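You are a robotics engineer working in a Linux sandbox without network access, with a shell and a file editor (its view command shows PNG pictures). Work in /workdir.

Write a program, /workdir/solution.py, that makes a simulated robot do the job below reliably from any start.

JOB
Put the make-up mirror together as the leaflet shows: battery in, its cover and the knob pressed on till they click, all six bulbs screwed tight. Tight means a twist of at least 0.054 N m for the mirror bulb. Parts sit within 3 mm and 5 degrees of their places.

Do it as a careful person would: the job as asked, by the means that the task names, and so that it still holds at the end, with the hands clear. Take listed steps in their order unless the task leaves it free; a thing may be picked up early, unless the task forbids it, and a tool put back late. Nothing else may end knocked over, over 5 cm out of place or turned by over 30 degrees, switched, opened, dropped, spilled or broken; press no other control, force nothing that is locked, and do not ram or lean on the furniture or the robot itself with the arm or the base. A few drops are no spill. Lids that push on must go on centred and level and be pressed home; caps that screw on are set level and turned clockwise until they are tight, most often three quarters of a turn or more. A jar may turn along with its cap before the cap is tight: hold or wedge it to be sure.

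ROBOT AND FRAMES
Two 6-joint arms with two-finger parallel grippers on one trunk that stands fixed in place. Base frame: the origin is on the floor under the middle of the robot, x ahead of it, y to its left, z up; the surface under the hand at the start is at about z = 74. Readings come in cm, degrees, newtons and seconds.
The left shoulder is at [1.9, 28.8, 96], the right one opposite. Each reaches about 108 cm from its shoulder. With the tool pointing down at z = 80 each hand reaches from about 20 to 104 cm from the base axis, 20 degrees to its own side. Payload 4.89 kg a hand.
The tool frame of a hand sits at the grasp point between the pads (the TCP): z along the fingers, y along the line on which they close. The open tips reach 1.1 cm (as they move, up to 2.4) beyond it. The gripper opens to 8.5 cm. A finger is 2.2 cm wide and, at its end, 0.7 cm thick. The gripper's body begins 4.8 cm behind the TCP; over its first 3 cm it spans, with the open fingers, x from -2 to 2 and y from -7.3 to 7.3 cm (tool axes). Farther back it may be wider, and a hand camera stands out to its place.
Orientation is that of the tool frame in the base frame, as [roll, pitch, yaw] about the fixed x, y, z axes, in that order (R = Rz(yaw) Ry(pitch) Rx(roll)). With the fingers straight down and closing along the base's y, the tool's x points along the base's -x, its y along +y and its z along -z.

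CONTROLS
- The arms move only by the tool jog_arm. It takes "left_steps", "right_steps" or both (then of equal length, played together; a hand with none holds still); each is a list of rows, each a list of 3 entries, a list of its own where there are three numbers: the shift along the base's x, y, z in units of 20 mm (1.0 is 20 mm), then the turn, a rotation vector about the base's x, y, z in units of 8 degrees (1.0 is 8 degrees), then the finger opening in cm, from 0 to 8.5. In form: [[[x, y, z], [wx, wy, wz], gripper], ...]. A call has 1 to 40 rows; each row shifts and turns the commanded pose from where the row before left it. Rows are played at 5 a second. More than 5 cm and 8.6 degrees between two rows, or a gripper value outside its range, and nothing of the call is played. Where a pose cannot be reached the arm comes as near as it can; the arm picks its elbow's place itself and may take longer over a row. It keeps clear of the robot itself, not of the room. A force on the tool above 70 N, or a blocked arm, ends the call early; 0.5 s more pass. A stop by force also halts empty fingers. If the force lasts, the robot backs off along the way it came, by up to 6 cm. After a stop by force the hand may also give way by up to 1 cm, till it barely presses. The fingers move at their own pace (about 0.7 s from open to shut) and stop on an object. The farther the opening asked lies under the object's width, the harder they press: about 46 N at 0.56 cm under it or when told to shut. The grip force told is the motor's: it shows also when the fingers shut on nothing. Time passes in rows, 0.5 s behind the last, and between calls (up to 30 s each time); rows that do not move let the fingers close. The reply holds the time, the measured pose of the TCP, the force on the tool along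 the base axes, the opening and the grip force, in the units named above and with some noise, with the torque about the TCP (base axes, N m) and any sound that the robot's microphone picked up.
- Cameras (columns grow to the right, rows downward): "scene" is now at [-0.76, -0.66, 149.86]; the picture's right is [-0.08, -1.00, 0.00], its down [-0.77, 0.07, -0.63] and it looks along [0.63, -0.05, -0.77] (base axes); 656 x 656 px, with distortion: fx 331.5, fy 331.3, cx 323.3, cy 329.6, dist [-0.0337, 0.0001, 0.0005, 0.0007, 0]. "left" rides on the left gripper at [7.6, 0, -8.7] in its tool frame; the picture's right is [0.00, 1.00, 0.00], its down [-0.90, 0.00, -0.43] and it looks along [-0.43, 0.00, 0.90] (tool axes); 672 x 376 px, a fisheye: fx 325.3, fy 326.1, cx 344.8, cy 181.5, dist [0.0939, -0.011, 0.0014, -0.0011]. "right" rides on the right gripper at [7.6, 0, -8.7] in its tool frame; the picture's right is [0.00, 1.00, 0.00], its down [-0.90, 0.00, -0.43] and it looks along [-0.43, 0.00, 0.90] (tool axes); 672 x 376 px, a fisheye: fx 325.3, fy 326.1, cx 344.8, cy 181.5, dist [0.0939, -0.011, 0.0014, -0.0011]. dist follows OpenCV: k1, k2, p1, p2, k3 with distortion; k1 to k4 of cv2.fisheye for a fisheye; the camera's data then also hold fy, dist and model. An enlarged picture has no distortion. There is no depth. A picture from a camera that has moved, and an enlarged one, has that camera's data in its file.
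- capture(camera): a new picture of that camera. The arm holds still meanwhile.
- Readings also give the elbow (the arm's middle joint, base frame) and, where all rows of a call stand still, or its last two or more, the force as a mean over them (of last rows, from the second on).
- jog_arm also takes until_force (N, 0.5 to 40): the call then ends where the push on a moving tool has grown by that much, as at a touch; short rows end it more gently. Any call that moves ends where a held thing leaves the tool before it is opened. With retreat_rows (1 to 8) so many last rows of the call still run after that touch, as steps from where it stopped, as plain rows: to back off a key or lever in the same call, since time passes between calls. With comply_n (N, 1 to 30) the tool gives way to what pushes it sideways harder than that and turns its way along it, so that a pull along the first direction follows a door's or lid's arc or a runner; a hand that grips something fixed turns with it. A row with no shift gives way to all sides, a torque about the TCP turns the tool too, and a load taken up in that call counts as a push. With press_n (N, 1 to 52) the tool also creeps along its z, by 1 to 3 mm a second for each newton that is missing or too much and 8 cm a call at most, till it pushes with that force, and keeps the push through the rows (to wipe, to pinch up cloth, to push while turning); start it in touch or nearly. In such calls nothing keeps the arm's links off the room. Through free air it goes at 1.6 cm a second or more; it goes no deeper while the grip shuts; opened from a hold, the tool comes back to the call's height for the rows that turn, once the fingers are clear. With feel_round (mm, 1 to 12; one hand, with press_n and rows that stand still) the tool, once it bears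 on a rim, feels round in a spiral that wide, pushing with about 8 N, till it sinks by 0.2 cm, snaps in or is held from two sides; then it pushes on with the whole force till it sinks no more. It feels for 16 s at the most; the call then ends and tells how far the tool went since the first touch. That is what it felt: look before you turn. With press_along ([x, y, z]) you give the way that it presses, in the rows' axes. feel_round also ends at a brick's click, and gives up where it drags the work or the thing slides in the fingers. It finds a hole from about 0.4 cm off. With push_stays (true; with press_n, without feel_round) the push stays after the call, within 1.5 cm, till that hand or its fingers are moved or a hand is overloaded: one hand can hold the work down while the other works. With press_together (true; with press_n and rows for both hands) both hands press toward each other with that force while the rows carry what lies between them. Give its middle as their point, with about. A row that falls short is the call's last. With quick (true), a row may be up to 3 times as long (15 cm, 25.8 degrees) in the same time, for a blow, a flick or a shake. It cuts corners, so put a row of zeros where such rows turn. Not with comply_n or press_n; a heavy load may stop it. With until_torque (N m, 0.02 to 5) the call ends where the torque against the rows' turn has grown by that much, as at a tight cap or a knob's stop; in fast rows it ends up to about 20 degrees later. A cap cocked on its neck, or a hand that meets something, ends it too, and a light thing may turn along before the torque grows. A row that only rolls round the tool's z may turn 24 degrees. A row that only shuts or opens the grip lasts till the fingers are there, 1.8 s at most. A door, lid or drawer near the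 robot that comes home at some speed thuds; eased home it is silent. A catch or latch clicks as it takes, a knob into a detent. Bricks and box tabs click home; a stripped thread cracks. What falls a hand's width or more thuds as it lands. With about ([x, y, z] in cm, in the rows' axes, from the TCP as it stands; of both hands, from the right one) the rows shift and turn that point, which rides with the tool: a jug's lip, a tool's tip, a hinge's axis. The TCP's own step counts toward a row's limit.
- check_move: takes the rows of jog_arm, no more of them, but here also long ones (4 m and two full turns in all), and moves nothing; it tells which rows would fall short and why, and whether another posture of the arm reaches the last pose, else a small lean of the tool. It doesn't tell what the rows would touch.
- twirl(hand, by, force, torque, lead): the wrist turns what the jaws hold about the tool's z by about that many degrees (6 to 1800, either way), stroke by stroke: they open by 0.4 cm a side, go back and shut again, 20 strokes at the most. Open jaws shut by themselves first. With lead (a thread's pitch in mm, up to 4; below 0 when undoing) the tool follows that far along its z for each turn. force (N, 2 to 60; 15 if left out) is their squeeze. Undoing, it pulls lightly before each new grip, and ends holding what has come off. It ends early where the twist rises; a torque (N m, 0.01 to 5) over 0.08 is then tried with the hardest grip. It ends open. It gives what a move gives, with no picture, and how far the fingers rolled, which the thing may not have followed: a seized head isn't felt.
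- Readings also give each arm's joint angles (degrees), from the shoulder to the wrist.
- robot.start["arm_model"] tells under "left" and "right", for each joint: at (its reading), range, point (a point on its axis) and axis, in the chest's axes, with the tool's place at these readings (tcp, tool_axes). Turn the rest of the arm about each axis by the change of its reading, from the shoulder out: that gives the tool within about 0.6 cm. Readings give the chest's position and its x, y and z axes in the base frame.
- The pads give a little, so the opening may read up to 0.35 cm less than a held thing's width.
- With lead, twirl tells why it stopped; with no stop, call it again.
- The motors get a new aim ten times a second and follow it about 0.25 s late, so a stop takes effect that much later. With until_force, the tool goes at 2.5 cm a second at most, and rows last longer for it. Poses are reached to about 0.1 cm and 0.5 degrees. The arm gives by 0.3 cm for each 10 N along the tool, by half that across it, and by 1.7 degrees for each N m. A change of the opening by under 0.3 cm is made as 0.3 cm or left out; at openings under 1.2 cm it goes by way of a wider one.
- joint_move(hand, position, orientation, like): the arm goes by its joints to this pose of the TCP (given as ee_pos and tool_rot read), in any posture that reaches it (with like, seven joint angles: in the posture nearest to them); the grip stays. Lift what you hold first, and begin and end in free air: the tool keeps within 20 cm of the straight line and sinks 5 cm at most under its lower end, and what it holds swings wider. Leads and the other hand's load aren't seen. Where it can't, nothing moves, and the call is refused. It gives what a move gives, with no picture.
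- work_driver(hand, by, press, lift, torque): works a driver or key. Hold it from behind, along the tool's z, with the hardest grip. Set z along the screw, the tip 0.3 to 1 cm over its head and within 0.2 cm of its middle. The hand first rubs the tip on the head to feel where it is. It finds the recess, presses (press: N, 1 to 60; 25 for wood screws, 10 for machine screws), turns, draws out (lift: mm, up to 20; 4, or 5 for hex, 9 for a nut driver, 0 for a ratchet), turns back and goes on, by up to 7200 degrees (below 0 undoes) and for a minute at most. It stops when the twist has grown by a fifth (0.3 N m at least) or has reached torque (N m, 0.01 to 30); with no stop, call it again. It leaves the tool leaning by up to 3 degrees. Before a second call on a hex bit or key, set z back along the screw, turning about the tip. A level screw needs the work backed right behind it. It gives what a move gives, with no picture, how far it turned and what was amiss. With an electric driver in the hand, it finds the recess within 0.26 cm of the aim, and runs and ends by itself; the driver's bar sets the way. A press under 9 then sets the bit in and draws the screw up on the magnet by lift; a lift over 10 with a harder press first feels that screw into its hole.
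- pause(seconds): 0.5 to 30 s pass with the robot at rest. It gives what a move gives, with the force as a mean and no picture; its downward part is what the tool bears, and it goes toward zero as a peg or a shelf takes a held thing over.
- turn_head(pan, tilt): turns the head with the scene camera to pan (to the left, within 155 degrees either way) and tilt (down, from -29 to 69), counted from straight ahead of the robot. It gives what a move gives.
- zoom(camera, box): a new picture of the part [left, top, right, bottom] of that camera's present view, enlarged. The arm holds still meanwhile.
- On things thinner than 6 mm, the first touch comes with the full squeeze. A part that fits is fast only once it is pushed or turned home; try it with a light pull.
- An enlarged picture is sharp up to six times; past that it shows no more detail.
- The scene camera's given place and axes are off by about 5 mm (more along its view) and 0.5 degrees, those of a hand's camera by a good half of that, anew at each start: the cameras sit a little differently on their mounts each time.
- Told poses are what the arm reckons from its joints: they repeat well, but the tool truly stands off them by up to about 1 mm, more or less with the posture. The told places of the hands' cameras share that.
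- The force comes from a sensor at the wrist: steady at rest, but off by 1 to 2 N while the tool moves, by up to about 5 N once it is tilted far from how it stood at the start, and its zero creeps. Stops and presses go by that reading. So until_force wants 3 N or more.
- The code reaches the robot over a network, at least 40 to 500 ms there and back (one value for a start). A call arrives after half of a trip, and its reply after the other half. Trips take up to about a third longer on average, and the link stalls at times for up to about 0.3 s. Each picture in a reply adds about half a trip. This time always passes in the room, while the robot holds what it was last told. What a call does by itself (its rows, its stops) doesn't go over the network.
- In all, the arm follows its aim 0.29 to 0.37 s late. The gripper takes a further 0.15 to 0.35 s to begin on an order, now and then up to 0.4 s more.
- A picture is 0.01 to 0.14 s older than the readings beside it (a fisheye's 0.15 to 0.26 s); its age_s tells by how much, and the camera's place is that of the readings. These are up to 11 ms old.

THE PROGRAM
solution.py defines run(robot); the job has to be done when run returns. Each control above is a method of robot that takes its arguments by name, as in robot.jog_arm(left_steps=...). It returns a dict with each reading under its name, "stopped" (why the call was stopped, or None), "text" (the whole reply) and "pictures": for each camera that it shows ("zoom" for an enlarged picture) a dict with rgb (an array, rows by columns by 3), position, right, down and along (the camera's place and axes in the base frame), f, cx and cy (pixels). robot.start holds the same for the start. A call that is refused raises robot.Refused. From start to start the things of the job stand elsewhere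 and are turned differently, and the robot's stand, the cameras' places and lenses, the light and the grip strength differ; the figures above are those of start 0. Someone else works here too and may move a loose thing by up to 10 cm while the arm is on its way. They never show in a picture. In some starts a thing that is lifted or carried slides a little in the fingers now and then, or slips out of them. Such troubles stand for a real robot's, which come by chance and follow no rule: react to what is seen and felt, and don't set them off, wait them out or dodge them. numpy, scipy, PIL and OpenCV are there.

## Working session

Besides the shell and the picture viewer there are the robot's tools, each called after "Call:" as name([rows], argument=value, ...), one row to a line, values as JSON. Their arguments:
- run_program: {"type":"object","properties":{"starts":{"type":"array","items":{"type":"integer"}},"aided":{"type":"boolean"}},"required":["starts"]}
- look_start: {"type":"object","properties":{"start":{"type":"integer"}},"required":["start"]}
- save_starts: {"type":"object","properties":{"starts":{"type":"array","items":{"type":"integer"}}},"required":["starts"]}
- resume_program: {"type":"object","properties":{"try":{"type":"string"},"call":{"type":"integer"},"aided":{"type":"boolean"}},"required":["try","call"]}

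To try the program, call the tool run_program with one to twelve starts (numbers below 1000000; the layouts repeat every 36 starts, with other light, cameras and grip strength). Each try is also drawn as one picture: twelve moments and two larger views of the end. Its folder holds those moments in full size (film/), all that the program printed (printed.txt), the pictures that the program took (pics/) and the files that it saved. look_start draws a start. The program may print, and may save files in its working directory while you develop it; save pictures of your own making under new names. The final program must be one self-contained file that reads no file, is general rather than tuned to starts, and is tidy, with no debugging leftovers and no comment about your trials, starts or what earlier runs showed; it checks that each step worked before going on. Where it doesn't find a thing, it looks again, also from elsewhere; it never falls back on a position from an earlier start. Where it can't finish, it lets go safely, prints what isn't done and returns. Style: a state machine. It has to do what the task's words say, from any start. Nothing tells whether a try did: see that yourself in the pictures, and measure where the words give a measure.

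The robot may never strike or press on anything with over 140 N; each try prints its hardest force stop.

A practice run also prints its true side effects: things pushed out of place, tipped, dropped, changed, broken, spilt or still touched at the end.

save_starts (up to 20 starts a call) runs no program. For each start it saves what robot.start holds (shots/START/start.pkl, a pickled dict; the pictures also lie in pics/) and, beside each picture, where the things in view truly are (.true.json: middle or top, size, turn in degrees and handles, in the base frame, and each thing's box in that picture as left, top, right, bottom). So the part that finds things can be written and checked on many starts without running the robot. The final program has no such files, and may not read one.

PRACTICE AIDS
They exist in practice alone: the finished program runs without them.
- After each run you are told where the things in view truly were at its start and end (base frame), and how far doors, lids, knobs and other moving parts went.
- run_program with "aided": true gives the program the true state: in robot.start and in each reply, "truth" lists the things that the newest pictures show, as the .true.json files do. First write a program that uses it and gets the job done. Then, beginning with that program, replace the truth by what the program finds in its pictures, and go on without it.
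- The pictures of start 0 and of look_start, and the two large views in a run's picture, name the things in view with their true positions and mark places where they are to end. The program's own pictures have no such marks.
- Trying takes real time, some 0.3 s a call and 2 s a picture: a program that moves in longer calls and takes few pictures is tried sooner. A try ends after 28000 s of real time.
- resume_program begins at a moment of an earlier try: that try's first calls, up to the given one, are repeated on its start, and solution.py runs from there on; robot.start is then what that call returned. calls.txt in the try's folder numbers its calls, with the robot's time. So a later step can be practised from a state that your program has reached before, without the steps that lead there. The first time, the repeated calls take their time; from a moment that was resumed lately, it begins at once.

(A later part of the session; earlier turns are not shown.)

```bash
cd /workdir/dev/src; cat d_see.py da_find.py
```

```text
# ---------------------------------------------------------------- pictures and outlines

CAMERA_AXIS = unit([-0.43, 0, 0.903])
CAMERA = pose_of((7.6, 0, -8.7), CAMERA_AXIS, Y)     # the hand camera in the tool frame
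CHANNELS = np.array([[1 / 3, 1 / 3, 1 / 3], [1.6, -1.6, 0], [0.8, 0.8, -1.6]], np.float32)


class Solid:
    """A convex piece of a thing; its silhouette and its sharp edges show in pictures."""

    def __init__(self, points, creases=False, shown=True):
        hull = ConvexHull(points)
        self.planes = np.unique(hull.equations.round(5), axis=0)
        self.centre = hull.points.mean(0)
        self.radius = np.linalg.norm(hull.points - self.centre, axis=1).max()
        face, corner = np.nonzero((hull.neighbors > np.arange(len(hull.neighbors))[:, None]) & shown)
        self.ends = hull.points[np.stack([hull.simplices[face, (corner + k) % 3] for k in (1, 2)], 1)]
        self.normals = hull.equations[np.stack([face, hull.neighbors[face, corner]], 1), :3]
        self.sharp = ((self.normals[:, 0] * self.normals[:, 1]).sum(1) < 0.5) & creases

    def edges_seen_from(self, eye):
        facing = np.einsum('efk,ek->ef', self.normals, eye - self.ends[:, 0]) > 0
        return self.ends[(facing[:, 0] != facing[:, 1]) | (self.sharp & facing.any(1))]

    def hides(self, points, eye):
        sight = eye - points
        along = np.clip(((self.centre - points) * sight).sum(1) / (sight * sight).sum(1), 0, 1)
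        hidden = np.linalg.norm(points + along[:, None] * sight - self.centre, axis=1) < self.radius
        height = points[hidden] @ self.planes[:, :3].T + self.planes[:, 3] + 0.02
        slope = sight[hidden] @ self.planes[:, :3].T
        crossing = -height / np.where(np.abs(slope) < 1e-9, 1e-9, slope)
        hidden[hidden] = (np.where(slope < -1e-9, crossing, 0).max(1, initial=0)
                          < np.where(slope >= -1e-9, crossing, 1).min(1, initial=1))
        return hidden


class Marking:
    """A flat outline, running anticlockwise as seen from the side on which it shows."""

    def __init__(self, points):
        self.ends = np.stack([points, np.roll(points, -1, 0)], 1)
        self.normal = unit(np.cross(self.ends[:, 0], self.ends[:, 1]).sum(0))

    def edges_seen_from(self, eye):
        return self.ends if unit(eye - self.ends[0, 0]) @ self.normal > 0.15 else self.ends[:0]

    def hides(self, points, eye):
        return np.zeros(len(points), bool)


def circle(centre, radius, count=36):
    angle = np.linspace(0, 2 * np.pi, count, endpoint=False)
    return np.add(centre, radius * np.c_[np.cos(angle), np.sin(angle), 0 * angle])


def rectangle(centre, size, radius=0.0):
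    corners = []
    for quarter, sign in enumerate([(1, 1), (-1, 1), (-1, -1), (1, -1)]):
        angle = (quarter + np.linspace(0, 1, 9 if radius else 1)) * np.pi / 2
        flat = np.multiply(sign, np.divide(size, 2) - radius) + radius * np.c_[np.cos(angle), np.sin(angle)]
        corners.append(np.c_[flat, 0 * angle])
    return np.add(centre, np.vstack(corners))


def slab(centre, size, heights, radius=0.0, bevel=0.0, **options):
    """An upright prism between two heights, its corners and its edges rounded."""
    low, high = heights
    layers = [(z, bevel * (1 - np.cos(a))) for a in np.radians((0, 30, 60, 90) if bevel else (0,))
              for z in (low + bevel * (1 - np.sin(a)), high - bevel * (1 - np.sin(a)))]
    return Solid(np.vstack([rectangle((*centre, z), np.subtract(size, 2 * inset), max(radius - inset, 0))
                            for z, inset in layers]), **options)


def lathed(centre, profile, **options):
    return Solid(np.vstack([circle((*centre, z), radius) for radius, z in profile]), **options)


def ring_shape(index):
    return [lathed(RINGS[index], [(1.3, 0), (1.3, RING_HEIGHT)], creases=True),
            Marking(circle((*RINGS[index], RING_HEIGHT), 0.7))]


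def socket_shape(index):
    return [lathed(SOCKETS[index], [(1.16, 0.9), (1.16, SOCKET_MOUTH - 0.08), (1.08, SOCKET_MOUTH)])]


SHAPE = {
    'board': [Marking(rectangle((*BOARD_MIDDLE, 0), BOARD_SIZE - 1.18))]
    + [piece for i in range(len(RINGS)) for piece in ring_shape(i)],
    'foot': [slab((0, 0), (20, 13.5), (-1.6, 0), 2.25, 0.1), slab((-4, -3), (6.9, 3.9), (0, 0.75)),
             slab((0, 3.5), (5.3, 3.0), (0, 3.6)), Marking(circle((6, -3, 0.05), 0.9))],
    'frame': [slab((0, 0), (20, 23), (-0.9, 0.9), 1.2, 0.1), slab((0, -15), (3.72, 7), (-0.9, 0.9), 0.1, 0.1),
              Marking(rectangle((0, 0, 0.95), (11.2, 20.4)))]
    + [piece for i in range(len(SOCKETS)) for piece in socket_shape(i)],
    'leaflet': [Solid(moved(LEAFLET_FACE, np.vstack([rectangle((0, 14.85, z), (42.3, 29.7)) for z in (0, -0.1)])))],
    'battery': [slab((0, 0), SIZE['battery'][:2], (-1.0, 1.0), 0.22, 0.22),
                Marking(rectangle((0, 0, 0.94), np.subtract(SIZE['battery'][:2], 0.12), 0.16))],
    'cover': [slab((0, 0), SIZE['cover'][:2], (-1.25, 1.25), 0.38, 0.2),
              Marking(rectangle((0, 0, 1.195), np.subtract(SIZE['cover'][:2], 0.11), 0.32))],
    'knob': [lathed((0, 0), [(1.32, -0.85), (1.32, 0.58), (1.17, 0.85)]), Marking(circle((0, 0, 0.85), 1.17))],
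    'bulb': [lathed((0, 0), [(0.95, -1.65), (1.51, -1.1), (1.7, -0.55), (1.73, 0), (1.69, 0.65), (1.54, 1.1),
                             (1.35, 1.45), (0.95, 1.8), (0.3, 2.05)]),
             lathed((0, 0), [(0.95, -BULB_COLLAR), (0.95, -1.4)]),
             lathed((0, 0), [(0.41, -BULB_TIP), (0.65, 0.24 - BULB_TIP), (0.65, -BULB_COLLAR)])],
}


def finger_shape(opening):
    tip, pad = tip_reach(opening), opening / 2
    plate = list(product((-1.2, 1.2), (pad - 0.08, pad + 0.9), (tip + 0.1, tip - 3.9)))
    linkage = [(way * x, y, z) for way in (1, -1) for x, y, z in (
        (0.9, pad + 0.7, tip - 0.4), (0.9, pad + 1.4, tip - 0.5), (2.1, pad + 0.2, tip - 3.3),
        (2.1, pad + 2.0, tip - 2.8), (1.2, pad + 3.4, tip - 3.6), (2.1, 0.3, -6.0), (2.1, 7.0, -7.5))]
    return [Solid(np.multiply(points, (1, way, 1)), shown=False) for points in (plate, linkage) for way in (1, -1)]


def through_lens(picture, local):
    """Pixels of points given in the camera's own frame."""
    radius = np.maximum(np.hypot(local[..., 0], local[..., 1]), 1e-9)
    if picture.get('model') == 'fisheye':
        angle = np.minimum(np.arctan2(radius, local[..., 2]), 1.5)
        scale = angle * np.polyval([*picture['dist'][::-1], 1], angle ** 2) / radius
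    else:
        scale = 1 / np.maximum(local[..., 2], 1e-3)
    focal = (picture['f'], picture.get('fy', picture['f']))
    return local[..., :2] * scale[..., None] * focal + (picture['cx'], picture['cy'])


class View:
    """A picture of a hand camera with all that is needed to measure in it."""

    def __init__(self, picture, hand, tool, opening, mount_error):
        self.picture, self.hand, self.tool = picture, hand, tool
        self.rgb = picture['rgb'].astype(np.float32)
        self.told = np.eye(4)
        self.told[:3] = np.c_[picture['right'], picture['down'], picture['along'], picture['position']]
        self.fingers = [(tool, finger_shape(opening))]
        self.focal = float(picture['f'])
        self.channels = self.rgb @ CHANNELS.T
        self.fields = {}
        self.correct(mount_error)

    def correct(self, mount_error):
        self.camera = self.tool @ mount_error @ inverse(self.tool) @ self.told
        self.eye = self.camera[:3, 3]

    def project(self, points):
        return through_lens(self.picture, (np.asarray(points, float) - self.eye) @ self.camera[:3, :3])

    def holds(self, pixels, margin=3):
        return ((pixels > margin) & (pixels < np.array(self.rgb.shape[1::-1]) - 1 - margin)).all(-1)

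    def sees(self, points, blockers=()):
        """Which points lie in the picture with neither the fingers nor a blocker (pose, shape) before them."""
        seen = self.holds(self.project(points))
        for pose, shape in [*self.fingers, *blockers]:
            local, eye = moved(inverse(pose), points), moved(inverse(pose), self.eye)
            for piece in shape:
                seen[seen] = ~piece.hides(local[seen], eye)
        return seen

    def pixels_per_cm(self, point):
        return self.focal / np.linalg.norm(point - self.eye, axis=-1)

    def field(self, blur):
        """Edge directions as vectors of doubled angle, about one long on a clean edge and short on texture."""
        blur = round(max(blur, 0.7) * 2) / 2
        if blur not in self.fields:
            smooth = cv2.GaussianBlur(self.channels, (0, 0), max(0.5 * blur, 0.8))
            dx, dy = (cv2.Sobel(smooth, cv2.CV_32F, *order, scale=1 / 8) for order in ((1, 0), (0, 1)))
            tensor = np.dstack([(dx * dx - dy * dy).sum(2), 2 * (dx * dy).sum(2), (dx * dx + dy * dy).sum(2)])
            tensor = cv2.GaussianBlur(tensor, (0, 0), 0.6 * blur)
            faint = 0.07 * (smooth[..., 0] + 25) / max(blur, 1.5)
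            self.fields[blur] = tensor[..., :2] / (tensor[..., 2] + faint ** 2)[..., None]
        return self.fields[blur]


def sample(image, pixels):
    """Values of an image at pixel positions given as a two-dimensional array."""
    pixels = np.clip(pixels, -100, 3000).astype(np.float32)
    return cv2.remap(image, pixels[..., 0], pixels[..., 1], cv2.INTER_LINEAR, borderMode=cv2.BORDER_CONSTANT)


def along_edges(view, pixels, normals, blur):
    """How well the picture's edges at these pixels run across the given normals, from -1 to 1."""
    found, (nx, ny) = sample(view.field(blur), pixels), np.moveaxis(normals, -1, 0)
    return found[..., 0] * (nx * nx - ny * ny) + found[..., 1] * 2 * nx * ny


class Outline:
    """Points along the edges that a shape shows in a view, with the edges' normals in the picture."""

    def __init__(self, view, shape, pose, blockers=(), count=260):
        self.view = view
        eye = moved(inverse(pose), view.eye)
        edges = [piece.edges_seen_from(eye) for piece in shape]
        owner = np.repeat(np.arange(len(shape)), [len(e) for e in edges])
        edges = np.concatenate(edges)
        cuts = (np.linalg.norm(edges[:, 1] - edges[:, 0], axis=1) / 1.5).astype(int) + 1
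        part = np.arange(cuts.sum()) - np.repeat(np.cumsum(cuts) - cuts, cuts)
        along = np.repeat((edges[:, 1] - edges[:, 0]) / cuts[:, None], cuts, 0)
        ends, owner = np.repeat(edges[:, 0], cuts, 0) + (part + 1)[:, None] * along, np.repeat(owner, cuts)
        sight = ends - along / 2 - eye
        length = np.cumsum(np.linalg.norm(np.cross(along, sight), axis=1) / (sight * sight).sum(1)
                           * view.holds(view.project(moved(pose, ends - along / 2)), -20))
        spacing = max(length[-1] / count, 1.5 / view.focal) if len(length) else 1
        marks = np.arange(spacing / 2, length[-1], spacing) if len(length) else np.zeros(0)
        index = np.searchsorted(length, marks)
        share = (length[index] - marks) / np.diff(length, prepend=0)[index]
        points = ends[index] - share[:, None] * along[index]
        seen = view.sees(moved(pose, points), blockers)
        for number, piece in enumerate(shape):
            others = seen & (owner[index] != number)
            seen[others] = ~piece.hides(points[others], eye)
        self.points, self.owner = points[seen], owner[index][seen]
        self.pixels = view.project(moved(pose, self.points))
        tangent = unit(view.project(moved(pose, self.points + 0.01 * unit(along[index][seen]))) - self.pixels)
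        self.normals = tangent[:, ::-1] * (1, -1)
        self.scale = view.pixels_per_cm(moved(pose, self.points))

    def agreement(self, poses, blur):
        """For each pose, the sum of how well the points fall on edges of the right direction."""
        if not len(self.points):
            return np.zeros(len(poses))
        pixels = self.view.project(moved(poses, self.points))
        return along_edges(self.view, pixels, self.normals, blur * np.median(self.scale)).sum(1)

    def measure(self, reach):
        """Looks across each point for the picture's edge: how far off it lies in pixels, and how clear it is."""
        if not len(self.points):
            return np.zeros(0), np.zeros(0)
        span = max(reach * np.median(self.scale), 2.5)
        pitch = max(span / 12, 0.5)
        offsets = np.arange(-int(span / pitch) - 2, int(span / pitch) + 3) * pitch
        across = self.pixels[:, None] + offsets[:, None] * self.normals[:, None]
        tangent = self.normals[:, None, ::-1] * (1, -1) * max(pitch, 1.0)
        profile = np.mean([sample(self.view.channels, across + k * tangent) for k in (-2, -1, 0, 1, 2)], 0)
        change = np.linalg.norm(profile[:, 3:] + profile[:, 2:-1] - profile[:, 1:-2] - profile[:, :-3], axis=2)
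        change /= profile[..., 0].mean(1, keepdims=True) + 25
        offsets = offsets[1:-2] + pitch / 2
        peak = (change[:, 1:-1] >= change[:, :-2]) & (change[:, 1:-1] > change[:, 2:])
        merit = np.sqrt(change[:, 1:-1]) * peak * np.exp(-0.7 * (offsets[1:-1] / span) ** 2)
        best, row = merit.argmax(1) + 1, np.arange(len(change))
        before, top, after = (change[row, best + k] for k in (-1, 0, 1))
        fraction = np.clip(0.5 * (before - after) / np.minimum(before - 2 * top + after, -1e-6), -0.5, 0.5)
        clear = np.clip(top / (0.12 * min(pitch, 1.0)) - 0.4, 0, 1) * peak.any(1) * self.view.holds(across).all(1)
        return offsets[best] + fraction * pitch, clear


def rigid_fit(residuals, doubt, start):
    """One step of least squares on `residuals(values)`, each value tied to zero by its doubt."""
    free = np.flatnonzero(doubt > 0)
    now = residuals(start)
    slopes = np.stack([(residuals(start + 0.01 * np.eye(len(start))[i]) - now) / 0.01 for i in free], 1)
    prior = np.diag(1 / doubt[free] ** 2)
    values = start.copy()
    values[free] -= np.linalg.solve(slopes.T @ slopes + prior, slopes.T @ now + prior @ start[free])
    return values


def edge_terms(outline, reach):
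    """Where the edges were found and how much each counts; stray edges count for little."""
    offset, clear = outline.measure(reach)
    tolerance = np.maximum(0.45 * reach * outline.scale, 1.2)
    weight = clear / (1 + (offset / tolerance) ** 2) ** 2
    noise = np.maximum(0.1 * outline.scale, 2.0)
    return outline.pixels + offset[:, None] * outline.normals, np.sqrt(weight) / noise


def fit(views, shape, guess, doubt, blockers=(), about=None, search=True):
    """Fits a shape to the edges in the views, and tells which share of its outline then lies on an edge.

    `doubt` is how far the guess may be off along and about the axes of the frame `about`
    (by default the base axes at the guess); zero holds that freedom fixed.
    """
    doubt = np.array(doubt, float)
    about = shift(*guess[:3, 3]) if about is None else about
    held = inverse(about) @ guess

    def pose(values):
        return about @ motion(values) @ held

    def outlines(values, count):
        return [Outline(view, shape, pose(values), blockers, count) for view in views]

    values, spread = np.zeros(6), doubt.copy()
    rng = np.random.default_rng(0)
    for blur in doubt[:3].max() * np.array([0.4, 0.25, 0.15, 0.1]) if search else ():
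        trials = np.vstack([values, values + rng.normal(size=(400, 6)) * spread])
        lines = outlines(values, 120)
        score = sum(line.agreement(pose(trials), blur) for line in lines)
        score = score / max(sum(len(line.points) for line in lines), 1)
        score -= 0.006 * ((trials / np.maximum(doubt, 1e-9)) ** 2).sum(1)
        best = trials[np.argsort(-score)[:12]]
        values, spread = best[0], np.maximum(1.2 * best.std(0), 0.35 * spread)
    for reach in (0.3, 0.2, 0.15, 0.1, 0.1):
        lines = outlines(values, 400)
        terms = [edge_terms(line, reach) for line in lines]

        def residuals(trial):
            return np.concatenate([((line.view.project(moved(pose(trial), line.points)) - found)
                                    * line.normals).sum(1) * weight for line, (found, weight) in zip(lines, terms)])

        values = rigid_fit(residuals, doubt, values)
    lines = outlines(values, 400)
    points = sum(len(line.points) for line in lines)
    support = sum(line.agreement(pose(values)[None], 0.04)[0] for line in lines)
    return pose(values), support / (points + 10)


def best_of(fits):
    return max(fits, key=lambda found: found[1])


def mount_error(values):
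    return shift(*CAMERA[:3, 3]) @ motion(values) @ shift(*-CAMERA[:3, 3])


def calibrate(views, things, blockers):
    """Finds how a hand camera sits on its mount from views of things that stand level and still."""
    def unpack(values):
        for view in views:
            view.correct(mount_error(values[:6]))
        return [stepped(thing.pose, step) for thing, step in zip(things, values[6:].reshape(-1, 6))]

    def others(thing):
        return [(other.pose, SHAPE[other.kind]) for other in blockers if other is not thing]

    doubt = np.array([0.35, 0.35, 0.35, 0.4, 0.4, 0.4] + [1, 1, 0, 0, 0, 2] * len(things))
    values = np.zeros(len(doubt))
    unpack(values)
    pairs = list(product(views, range(len(things))))
    seen = [fit([view], SHAPE[things[i].kind], things[i].pose, (0.6, 0.6, 0.4, 0, 0, 1), others(things[i]))[0]
            for view, i in pairs]
    for reach in (0.12, 0.2, 0.12, 0.1):
        lines = [Outline(view, SHAPE[things[i].kind], pose, others(things[i]), 600)
                 for (view, i), pose in zip(pairs, seen)]
        terms = [edge_terms(line, reach) for line in lines]

        def residuals(trial):
            poses = unpack(trial)
            return np.concatenate([((view.project(moved(poses[i], line.points)) - found) * line.normals).sum(1)
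                                   * weight for (view, i), line, (found, weight) in zip(pairs, lines, terms)])

        values = rigid_fit(residuals, doubt, rigid_fit(residuals, doubt, values))
        poses = unpack(values)
        seen = [poses[i] for _, i in pairs]
    support = sum(line.agreement(pose[None], 0.04)[0] for line, pose in zip(lines, seen))
    return mount_error(values[:6]), poses, support / (sum(len(line.points) for line in lines) + 10)


# ---------------------------------------------------------------- finding things

COUNT = {'cover': 1, 'battery': 1, 'bulb': 6, 'knob': 1}
GOOD_FIT = 0.45
TOP_EDGES = {'foot': [rectangle((0, 0, 0), (20, 13.5), 2.25)],
             'frame': [rectangle((0, 0, 0.9), (20, 23), 1.2), rectangle((0, 0, 0.9), (11.2, 20.4))]}
KIT_OUTLINE = [Marking(rectangle((*BOARD_MIDDLE, 0), BOARD_SIZE - 1.0))] + [
    Marking(moved(pose, edge)) for kind, pose in (('foot', FOOT_ON_BOARD), ('frame', FRAME_IN_CRADLE))
    for edge in TOP_EDGES[kind]]


def find_level(views, shape, poses, tries=5, spacing=6.5):
    """The best fit of a flat shape near any of many poses, and its quality."""
    ends = np.vstack([piece.ends for piece in shape])
    cuts = (np.linalg.norm(ends[:, 1] - ends[:, 0], axis=1) / spacing).astype(int)
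    points = np.array([a + (b - a) * (k + 0.5) / n for (a, b), n in zip(ends, cuts) for k in range(n)])
    tangents = np.repeat(unit(ends[:, 1] - ends[:, 0]), cuts, 0)
    scores = []
    for part in np.array_split(poses, len(poses) // 2000 + 1):
        total, seen = 0, 0
        for view in views:
            pixels = view.project(moved(part, points))
            normals = unit(view.project(moved(part, points + 0.1 * tangents)) - pixels)[..., ::-1] * (1, -1)
            total = total + along_edges(view, pixels, normals, 6).sum(1)
            seen = seen + view.holds(pixels).sum(1)
        scores.append(total / (seen + 0.4 * len(points)))
    scores, fits = np.concatenate(scores), []
    for _ in range(tries):
        guess = poses[scores.argmax()]
        fits.append(fit(views, shape, guess, (2, 2, 0, 0, 0, 3)))
        scores[np.abs(step_between(guess, poses)).max(1) < 8] = -1
    return best_of(fits)


def find_board(views):
    spots = motion([(x, y, BOARD_Z, 0, 0, 0) for x in np.arange(30, 105, 2.5) for y in np.arange(-70, 80, 2.5)])
    return find_level(views, KIT_OUTLINE, np.concatenate([spots @ turn(Z, yaw) for yaw in range(-180, 1, 5)]))


def find_leaflet(views, board):
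    card = [Marking(moved(LEAFLET_FACE, rectangle((0, 14.85, 0), (42.3, 29.7))))]
    spots = motion([(x, y, TABLE_Z - BOARD_Z, 0, 0, yaw)
                    for x in range(-24, 20, 2) for y in np.arange(21, 32, 1.5) for yaw in range(-9, 10, 3)])
    return find_level(views, card, board @ spots, 3)


def find_moved(view, scene, thing):
    """The foot or the lying frame, anywhere near where it was, and the quality of the fit."""
    heights = [BOARD_Z + RESTING_HEIGHT[thing.kind]] + [BOARD_Z + FRAME_IN_CRADLE[2, 3]] * (thing.kind == 'frame')
    outline, fits = [Marking(edge) for edge in TOP_EDGES[thing.kind]], []
    for height in heights:
        spots = motion([(thing.pose[0, 3] + x, thing.pose[1, 3] + y, height, 0, 0, 0)
                        for x, y in product(np.arange(-15, 15.1, 1.0), repeat=2)])
        level, _ = find_level([view], outline, np.concatenate([spots @ turn(Z, a) for a in range(0, 180, 5)]), 4, 2.2)
        fits += [fit([view], SHAPE[thing.kind], level @ turn(Z, a), doubt, scene.blockers(thing))
                 for a in (0, 180) for doubt in ((0.5, 0.5, 0, 0, 0, 1.5), (0.7, 0.7, 0.7, 4, 4, 2))]
    return best_of((pose, quality + 0.04 * is_level(pose)) for pose, quality in fits)


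def is_level(pose):
    return pose[2, 2] > 1 - 1e-6


def ground_under(spots):
    """Height of board or table under points given in the board's frame."""
    return np.where((np.abs(spots[..., :2] - BOARD_MIDDLE) < BOARD_SIZE / 2).all(-1), 0, TABLE_Z - BOARD_Z)


def likeness(view, kind, points):
    """How much the picture looks like a part of this kind at each point: by its tint, or by being round."""
    centres = view.project(points)[:, None]
    colours = np.log(cv2.GaussianBlur(view.rgb, (0, 0), 1.0) + 6)
    if kind in ('battery', 'cover'):
        red, green, blue = sample(colours, centres)[:, 0].T
        pink = red - 1.55 * green + 0.55 * blue
        pink -= np.median(pink)
        if kind == 'battery':
            return np.clip(pink / -0.35, 0, 1)
        return np.clip(pink / 0.15, 0, 1) * (green > np.median(green) - 0.4) * (pink < 0.5)
    sight = unit(points - view.eye)
    across = unit(np.cross(sight, X))
    spokes = circle((0, 0, 0), 1, 20)[:, :2] @ np.stack([across, np.cross(sight, across)], 1)
    radius = 1.8 if kind == 'bulb' else 1.4
    rim = view.project(points[:, None] + radius * spokes)
    inside = np.concatenate([centres, view.project(points[:, None] + 0.5 * radius * spokes[:, ::3])], 1)
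    patchy = np.ptp(sample(colours, inside)[..., 1], axis=1)
    return along_edges(view, rim, unit(rim - centres), 2.0).mean(1) * np.clip(1.4 - 0.8 * patchy, 0.4, 1)


def likely_spots(view, scene, kind):
    """Points where the view may show a part of this kind that is not known yet, the likeliest first."""
    board = scene.one('board')
    xs, ys = np.arange(-55, 60, 0.4), np.arange(-24.5, 42, 0.4)
    spots = np.stack([*np.meshgrid(xs, ys), np.zeros((len(ys), len(xs)))], -1).reshape(-1, 3)
    spots[:, 2] = ground_under(spots) + RESTING_HEIGHT[kind]
    points = moved(board.pose, spots)
    clear = (view.eye[2] - points[:, 2] > 0.66 * np.linalg.norm(view.eye - points, axis=1)) & (
        block_gaps(points, scene.blocks(board)) > 0.4)
    clear[clear] = view.sees(points[clear], scene.blockers(board))
    if kind == 'knob':
        clear &= np.linalg.norm(spots[:, None, :2] - RINGS, axis=2).min(1) > 1.8
    score = np.zeros(len(spots))
    if clear.any():
        score[clear] = np.concatenate([likeness(view, kind, part) for part in np.array_split(points[clear], 2)])
    score = cv2.GaussianBlur(score.reshape(len(ys), -1), (0, 0), 3 if kind in ('battery', 'cover') else 0.5).ravel()
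    while score.max() > 0.33:
        best = points[score.argmax()]
        score[np.linalg.norm(points - best, axis=1) < 2.6] = 0
        if block_gaps(best, scene.blocks(board)) > 0.4:
            yield best


def recognise(view, scene, kind, point):
    """The part of this kind that the view shows near the point, or None."""
    blockers = scene.blockers()
    if kind == 'bulb':
        for index in range(len(RINGS)):
            standing = scene.ring_pose(index)
            if np.linalg.norm(np.cross(standing[:3, 3] - point, unit(point - view.eye))) < 1.0:
                pose, quality = fit([view], SHAPE[kind], standing, (0.15, 0.15, 0.05, 1, 1, 0), blockers)
                if quality > 0.55 and distance(pose, standing) < 0.45:
                    return Thing(kind, standing, ('ring', index))
        ways = [turn(Z, yaw) @ turn(X, tilt) for yaw in range(0, 360, 15) for tilt in (70, 90)]
    else:
        ways = [turn(Z, yaw) for yaw in range(0, 1 if kind == 'knob' else 180, 12)]
    nudges = motion([(x, y, 0, 0, 0, 0) for x, y in product(np.arange(-0.9, 1, 0.225), repeat=2)])
    ranked = []
    for way in ways:
        guess = shift(*point) @ way
        line = Outline(view, SHAPE[kind], guess, (), 80)
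        score = line.agreement(nudges @ guess, 0.15) / (len(line.points) + 10)
        ranked.append((score.max(), nudges[score.argmax()] @ guess))
    ranked.sort(key=lambda found: -found[0])
    pose, quality = best_of(fit_resting(view, scene, kind, guess, blockers) for _, guess in ranked[:3])
    note('recognise', kind, round(quality, 2), pose, view=view, items=[(kind, pose)])  # DEV
    good = quality > GOOD_FIT and scene.has_room(kind, pose, -0.9, scene.one('board'))
    return Thing(kind, pose) if good else None


def fit_resting(view, scene, kind, guess, blockers):
    """Fits a loose part; one that seems to lie level on board or table is taken to do so exactly."""
    tilt, spin = {'bulb': (8, 8), 'knob': (10, 0)}.get(kind, (5, 5))
    pose, quality = fit([view], SHAPE[kind], guess, (0.3, 0.3, 0.3, tilt, tilt, spin), blockers)
    if kind == 'bulb':
        return pose, quality

    def levelled(T):
        height = BOARD_Z + ground_under(moved(inverse(scene.one('board').pose), T[:3, 3])) + RESTING_HEIGHT[kind]
        sight = T[:3, 3] - view.eye
        level = shift(*(view.eye + sight * (height - view.eye[2]) / sight[2])) @ turn(Z, yaw_of(T))
        return fit([view], SHAPE[kind], level, (0.15, 0.15, 0, 0, 0, spin / 2), blockers)

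    level, level_quality = best_of(levelled(T) for T in (guess, pose))
    return (level, level_quality) if level_quality > quality - 0.04 else (pose, quality)
```

```bash
cd /workdir/dev/src; cat e_arms.py; cat ../note.py ../resume.py ../show.py
```

```text
# ---------------------------------------------------------------- driving the robot

class Setback(Exception):
    """A step did not go as planned; the job looks again and goes on from what it finds."""


class Arms:
    """Moves, grips and pictures, with the robot's latest readings."""

    def __init__(self, robot):
        self.robot, self.now = robot, robot.start
        self.jaws = {hand: min(float(self.now[hand + '_opening']), 8.5) for hand in HANDS}
        self.mount_error = {hand: np.eye(4) for hand in HANDS}
        self.lens = robot.start['pictures']
        self.sounds = []

    def call(self, control, **arguments):
        note.save()  # DEV
        try:
            reply = getattr(self.robot, control)(**arguments)
        except self.robot.Refused as refusal:
            raise Setback(f'{control} was refused: {refusal}') from refusal
        note.n += 1; note.last = reply.get('truth') or getattr(note, 'last', None)  # DEV
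        if 'left_ee_pos' in reply:
            self.now = reply
        self.sounds += [line for line in reply['text'].splitlines() if line.startswith('heard')]
        return reply

    def tool(self, hand):
        T = shift(*self.now[hand + '_ee_pos'])
        T[:3, :3] = Rotation.from_euler('xyz', self.now[hand + '_tool_rot'], degrees=True).as_matrix()
        return T

    def joints(self, hand):
        return np.delete(np.array(self.now[hand + '_joint angles'], float), 2)

    def opening(self, hand):
        return float(self.now[hand + '_opening'])

    def force(self, hand):
        return np.array(self.now[hand + '_ft_force'], float)

    def clicked(self):
        """Whether something snapped home since the sounds were last cleared, and did not come off again."""
        heard = ' '.join(self.sounds)
        return max(heard.rfind('snap'), heard.rfind('click')) > heard.rfind('pop')

    def twist(self, hand):
        """Torque at the wrist about the tool's own axis."""
        return float(self.tool(hand)[:3, 2] @ self.now[hand + '_wrist_torque'])

    def play(self, hand, steps, rest=0, **options):
        """Plays steps (shift in cm, turn in degrees) and some still rows; tells why it stopped, if it did."""
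        steps = np.vstack([np.reshape(steps, (-1, 6)), np.zeros((rest, 6))])
        rows = [[(step[:3] / 2).tolist(), (step[3:] / 8).tolist(), self.jaws[hand]] for step in steps]
        for first in range(0, len(rows), 40):
            stopped = self.call('jog_arm', **{hand + '_steps': rows[first:first + 40]}, **options)['stopped']
            if stopped:
                return stopped
        return None

    def line(self, hand, target, pace=2.0, rest=0, **options):
        """Goes straight to a pose, `pace` cm a row."""
        step = step_between(self.tool(hand), target)
        rows = int(max(np.linalg.norm(step[:3]) / pace, np.linalg.norm(step[3:]) / 7.0)) + 1
        return self.play(hand, [step / rows] * rows, rest, **options)

    def settle(self, hand, target, tolerance=0.05):
        """Goes to a pose in free air and takes out what error remains."""
        for _ in range(4):
            step = step_between(self.tool(hand), target)
            if np.linalg.norm(step[:3]) < tolerance and np.linalg.norm(step[3:]) < 0.6:
                return
            if np.linalg.norm(step[:3]) < 0.3 and np.linalg.norm(step[3:]) < 1.5:
                stopped = self.play(hand, step * [0.8, 0.8, 0.8, 0.5, 0.5, 0.5], 1)
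            else:
                stopped = self.line(hand, target, 1.2, 1)
            if stopped:
                raise Setback(f'the {hand} hand was stopped: {stopped}')

    def follow(self, hand, route, pace=1.0):
        """Follows straight lines between joint angles."""
        dense = np.vstack([np.linspace(a, b, int(np.abs(b - a).max() * 3) + 2) for a, b in zip(route, route[1:])])
        poses = forward(hand, dense)[0]
        steps = step_between(poses[:-1], poses[1:])
        way = np.r_[0, np.cumsum(np.maximum(np.linalg.norm(steps[:, :3], axis=1) / 4.0,
                                            np.linalg.norm(steps[:, 3:], axis=1) / 7.5) / pace)]
        # The first and the last rows are shorter, to start and stop softly.
        rows = int(way[-1]) + 4
        length = np.minimum(np.minimum(np.arange(rows) + 1, rows - np.arange(rows)) / 4, 1)
        marks = np.searchsorted(way, np.cumsum(length) / length.sum() * way[-1] - 1e-9)
        poses = poses[np.minimum(marks, len(poses) - 1)]
        stopped = self.play(hand, step_between(np.concatenate([[self.tool(hand)], poses[:-1]]), poses), 1)
        if stopped:
            raise Setback(f'the {hand} hand was stopped on its way: {stopped}')

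    def grip(self, hand, opening):
        self.jaws[hand] = float(opening)
        self.play(hand, [], 4)

    def picture(self, hand):
        return View(self.call('capture', camera=hand)['pictures'][hand], hand, self.tool(hand),
                    self.opening(hand), self.mount_error[hand])

    def enlarged(self, hand, point, radius):
        """An enlarged picture of what lies within `radius` of a point."""
        lens = self.lens[hand]
        local = moved(inverse(self.tool(hand) @ self.mount_error[hand] @ CAMERA), point)
        size = np.array(lens['rgb'].shape[1::-1])
        half = np.clip(lens['f'] * radius / np.linalg.norm(local), 50, size[1] / 2)
        middle = np.clip(through_lens(lens, local), half, size - half)
        box = np.r_[middle - half, middle + half].astype(int).tolist()
        return View(self.call('zoom', camera=hand, box=box)['pictures']['zoom'], hand, self.tool(hand),
                    self.opening(hand), self.mount_error[hand])
import pickle, time
class _Note:
    def __init__(s): s.log=[]; s.truth=[]; s.worker=None; s.n=0
    def start(s,robot): s.truth=list(robot.start.get('truth') or []); s.f=open('notes.txt','w')
    def fmt(s,v):
        if isinstance(v,np.ndarray):
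            if v.shape==(4,4): return '%s@%.0f'%(s.fmt(v[:3,3]),yaw_of(v))
            return '['+' '.join('%.2f'%x for x in v.ravel())+']'
        if isinstance(v,(float,np.floating)): return '%.2f'%v
        return str(v)
    def __call__(s,*a,view=None,items=()):
        if not hasattr(s,'f'): return
        now=s.worker.arms.now if s.worker else {}
        txt=' '.join(s.fmt(v) for v in a)
        names={'battery':'mirror battery','cover':'battery cover','knob':'dimmer knob','bulb':'mirror bulb','frame':'mirror frame','foot':'mirror foot','leaflet':'mirror leaflet'}
        off={'bulb':(0,0,-.87),'frame':(0,-3.5,.6),'foot':(0,0,1.0),'leaflet':(0,0,13.3)}
        for k,T in items:
            c=[t for t in (getattr(s,'last',None) or []) if t['name']==names.get(k)]
            if c:
                p=moved(T,off.get(k,(0,0,0))); t=min(c,key=lambda t:np.linalg.norm(p-t['centre']))
                txt+=' |%s err %s tilt %d/%d'%(k[:3],s.fmt(p-t['centre']),t['tilt'],angle_between(T[:3,2],Z))
        if view is not None:
            s.log.append(dict(view.picture,hand=view.hand,tool=view.tool,opening=s.worker.arms.opening(view.hand),mount=s.worker.arms.mount_error[view.hand],items=list(items),tag=txt,things=[(t.kind,t.pose,t.place) for t in s.worker.scene.things]))
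            s.log[-1]['rgb']=cv2.imencode('.jpg',view.picture['rgb'],[1,97])[1]
            txt+=' #%d'%(len(s.log)-1)
        s.f.write('%d c%d %s\n'%(now.get('clock',0),s.n,txt)); s.f.flush()
    def save(s):
        w=s.worker; th=w.scene.things
        s.states=getattr(s,'states',{})
        s.states[s.n]=pickle.dumps(dict(things=[dict(t.__dict__) for t in th],mount=w.arms.mount_error,jaws=w.arms.jaws,hand=w.hand,held=th.index(w.held) if w.held in th else None,hold=w.hold,width=w.width,lens={h:dict(l,rgb=np.zeros((376,672,0))) for h,l in w.arms.lens.items() if h in HANDS}))
    def restore(s,w):
        if RESUME is None: return False
        import base64
        s.n=RESUME[0]; d=pickle.loads(base64.b64decode(RESUME[1])); w.scene.things=[Thing(**{k:v for k,v in t.items() if k!='failures'}) for t in d['things']]; w.calibrated=list(HANDS); w.arms.mount_error=d['mount']; w.arms.jaws=d['jaws']; w.hand=d['hand']
        w.held=None if d['held'] is None else w.scene.things[d['held']]; w.hold=d['hold']; w.width=d['width']; w.arms.lens=d['lens']; return True
    def end(s):
        pickle.dump(getattr(s,'states',{}),open('states.pkl','wb'))
        pickle.dump(s.log,open('log.pkl','wb')); s('end cpu %.0f'%time.process_time())
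note=_Note()
RESUME=None
import sys,pickle,base64,glob
r,n=sys.argv[1],int(sys.argv[2])
S=pickle.load(open(glob.glob('/workdir/runs/%s*/states.pkl'%r)[0],'rb'))
s=''.join(open(f).read() for f in sorted(glob.glob('/workdir/dev/src/*.py')))+open('/workdir/dev/note.py').read()
s+='RESUME=(%d,%r)\n'%(n,base64.b64encode(S[n]))
if len(sys.argv)>3: s+=open(sys.argv[3]).read()
open('/workdir/solution.py','w').write(s); compile(s,'s','exec')
exec(open('/workdir/dev/lib.py').read())
L=loadlog(sys.argv[1]); S=int(sys.argv[3]) if len(sys.argv)>3 else 500; ims=[]
sel=sys.argv[2]
idx=[int(i) for i in sel.split(',')] if sel[0].isdigit() else [i for i,p in enumerate(L) if sel in p['tag']]
os.system("rm -f /workdir/v1.png")
for i in [i for i in idx if i<len(L)]:
    p=L[i]; v=mkv(p); k=S/672
    a=cv2.resize(p['rgb'][:,:,::-1],None,fx=k,fy=k,interpolation=cv2.INTER_AREA if k<1 else cv2.INTER_CUBIC); a=(255*(a/255.)**.75).astype(np.uint8)
    for kind,T in p['items']:
        for u in Outline(v,SHAPE[kind],T,(),300).pixels: cv2.circle(a,tuple(int(round(x)) for x in (u+.5)*k-.5),1 if S>450 else 0,(0,0,255),-1)
    cv2.putText(a,'%d %s'%(i,p['tag'][:40]),(4,16),0,.5,(0,255,255),1); ims.append(a)
tile(ims,int(sys.argv[4]) if len(sys.argv)>4 else min(len(ims),2000//S))
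```

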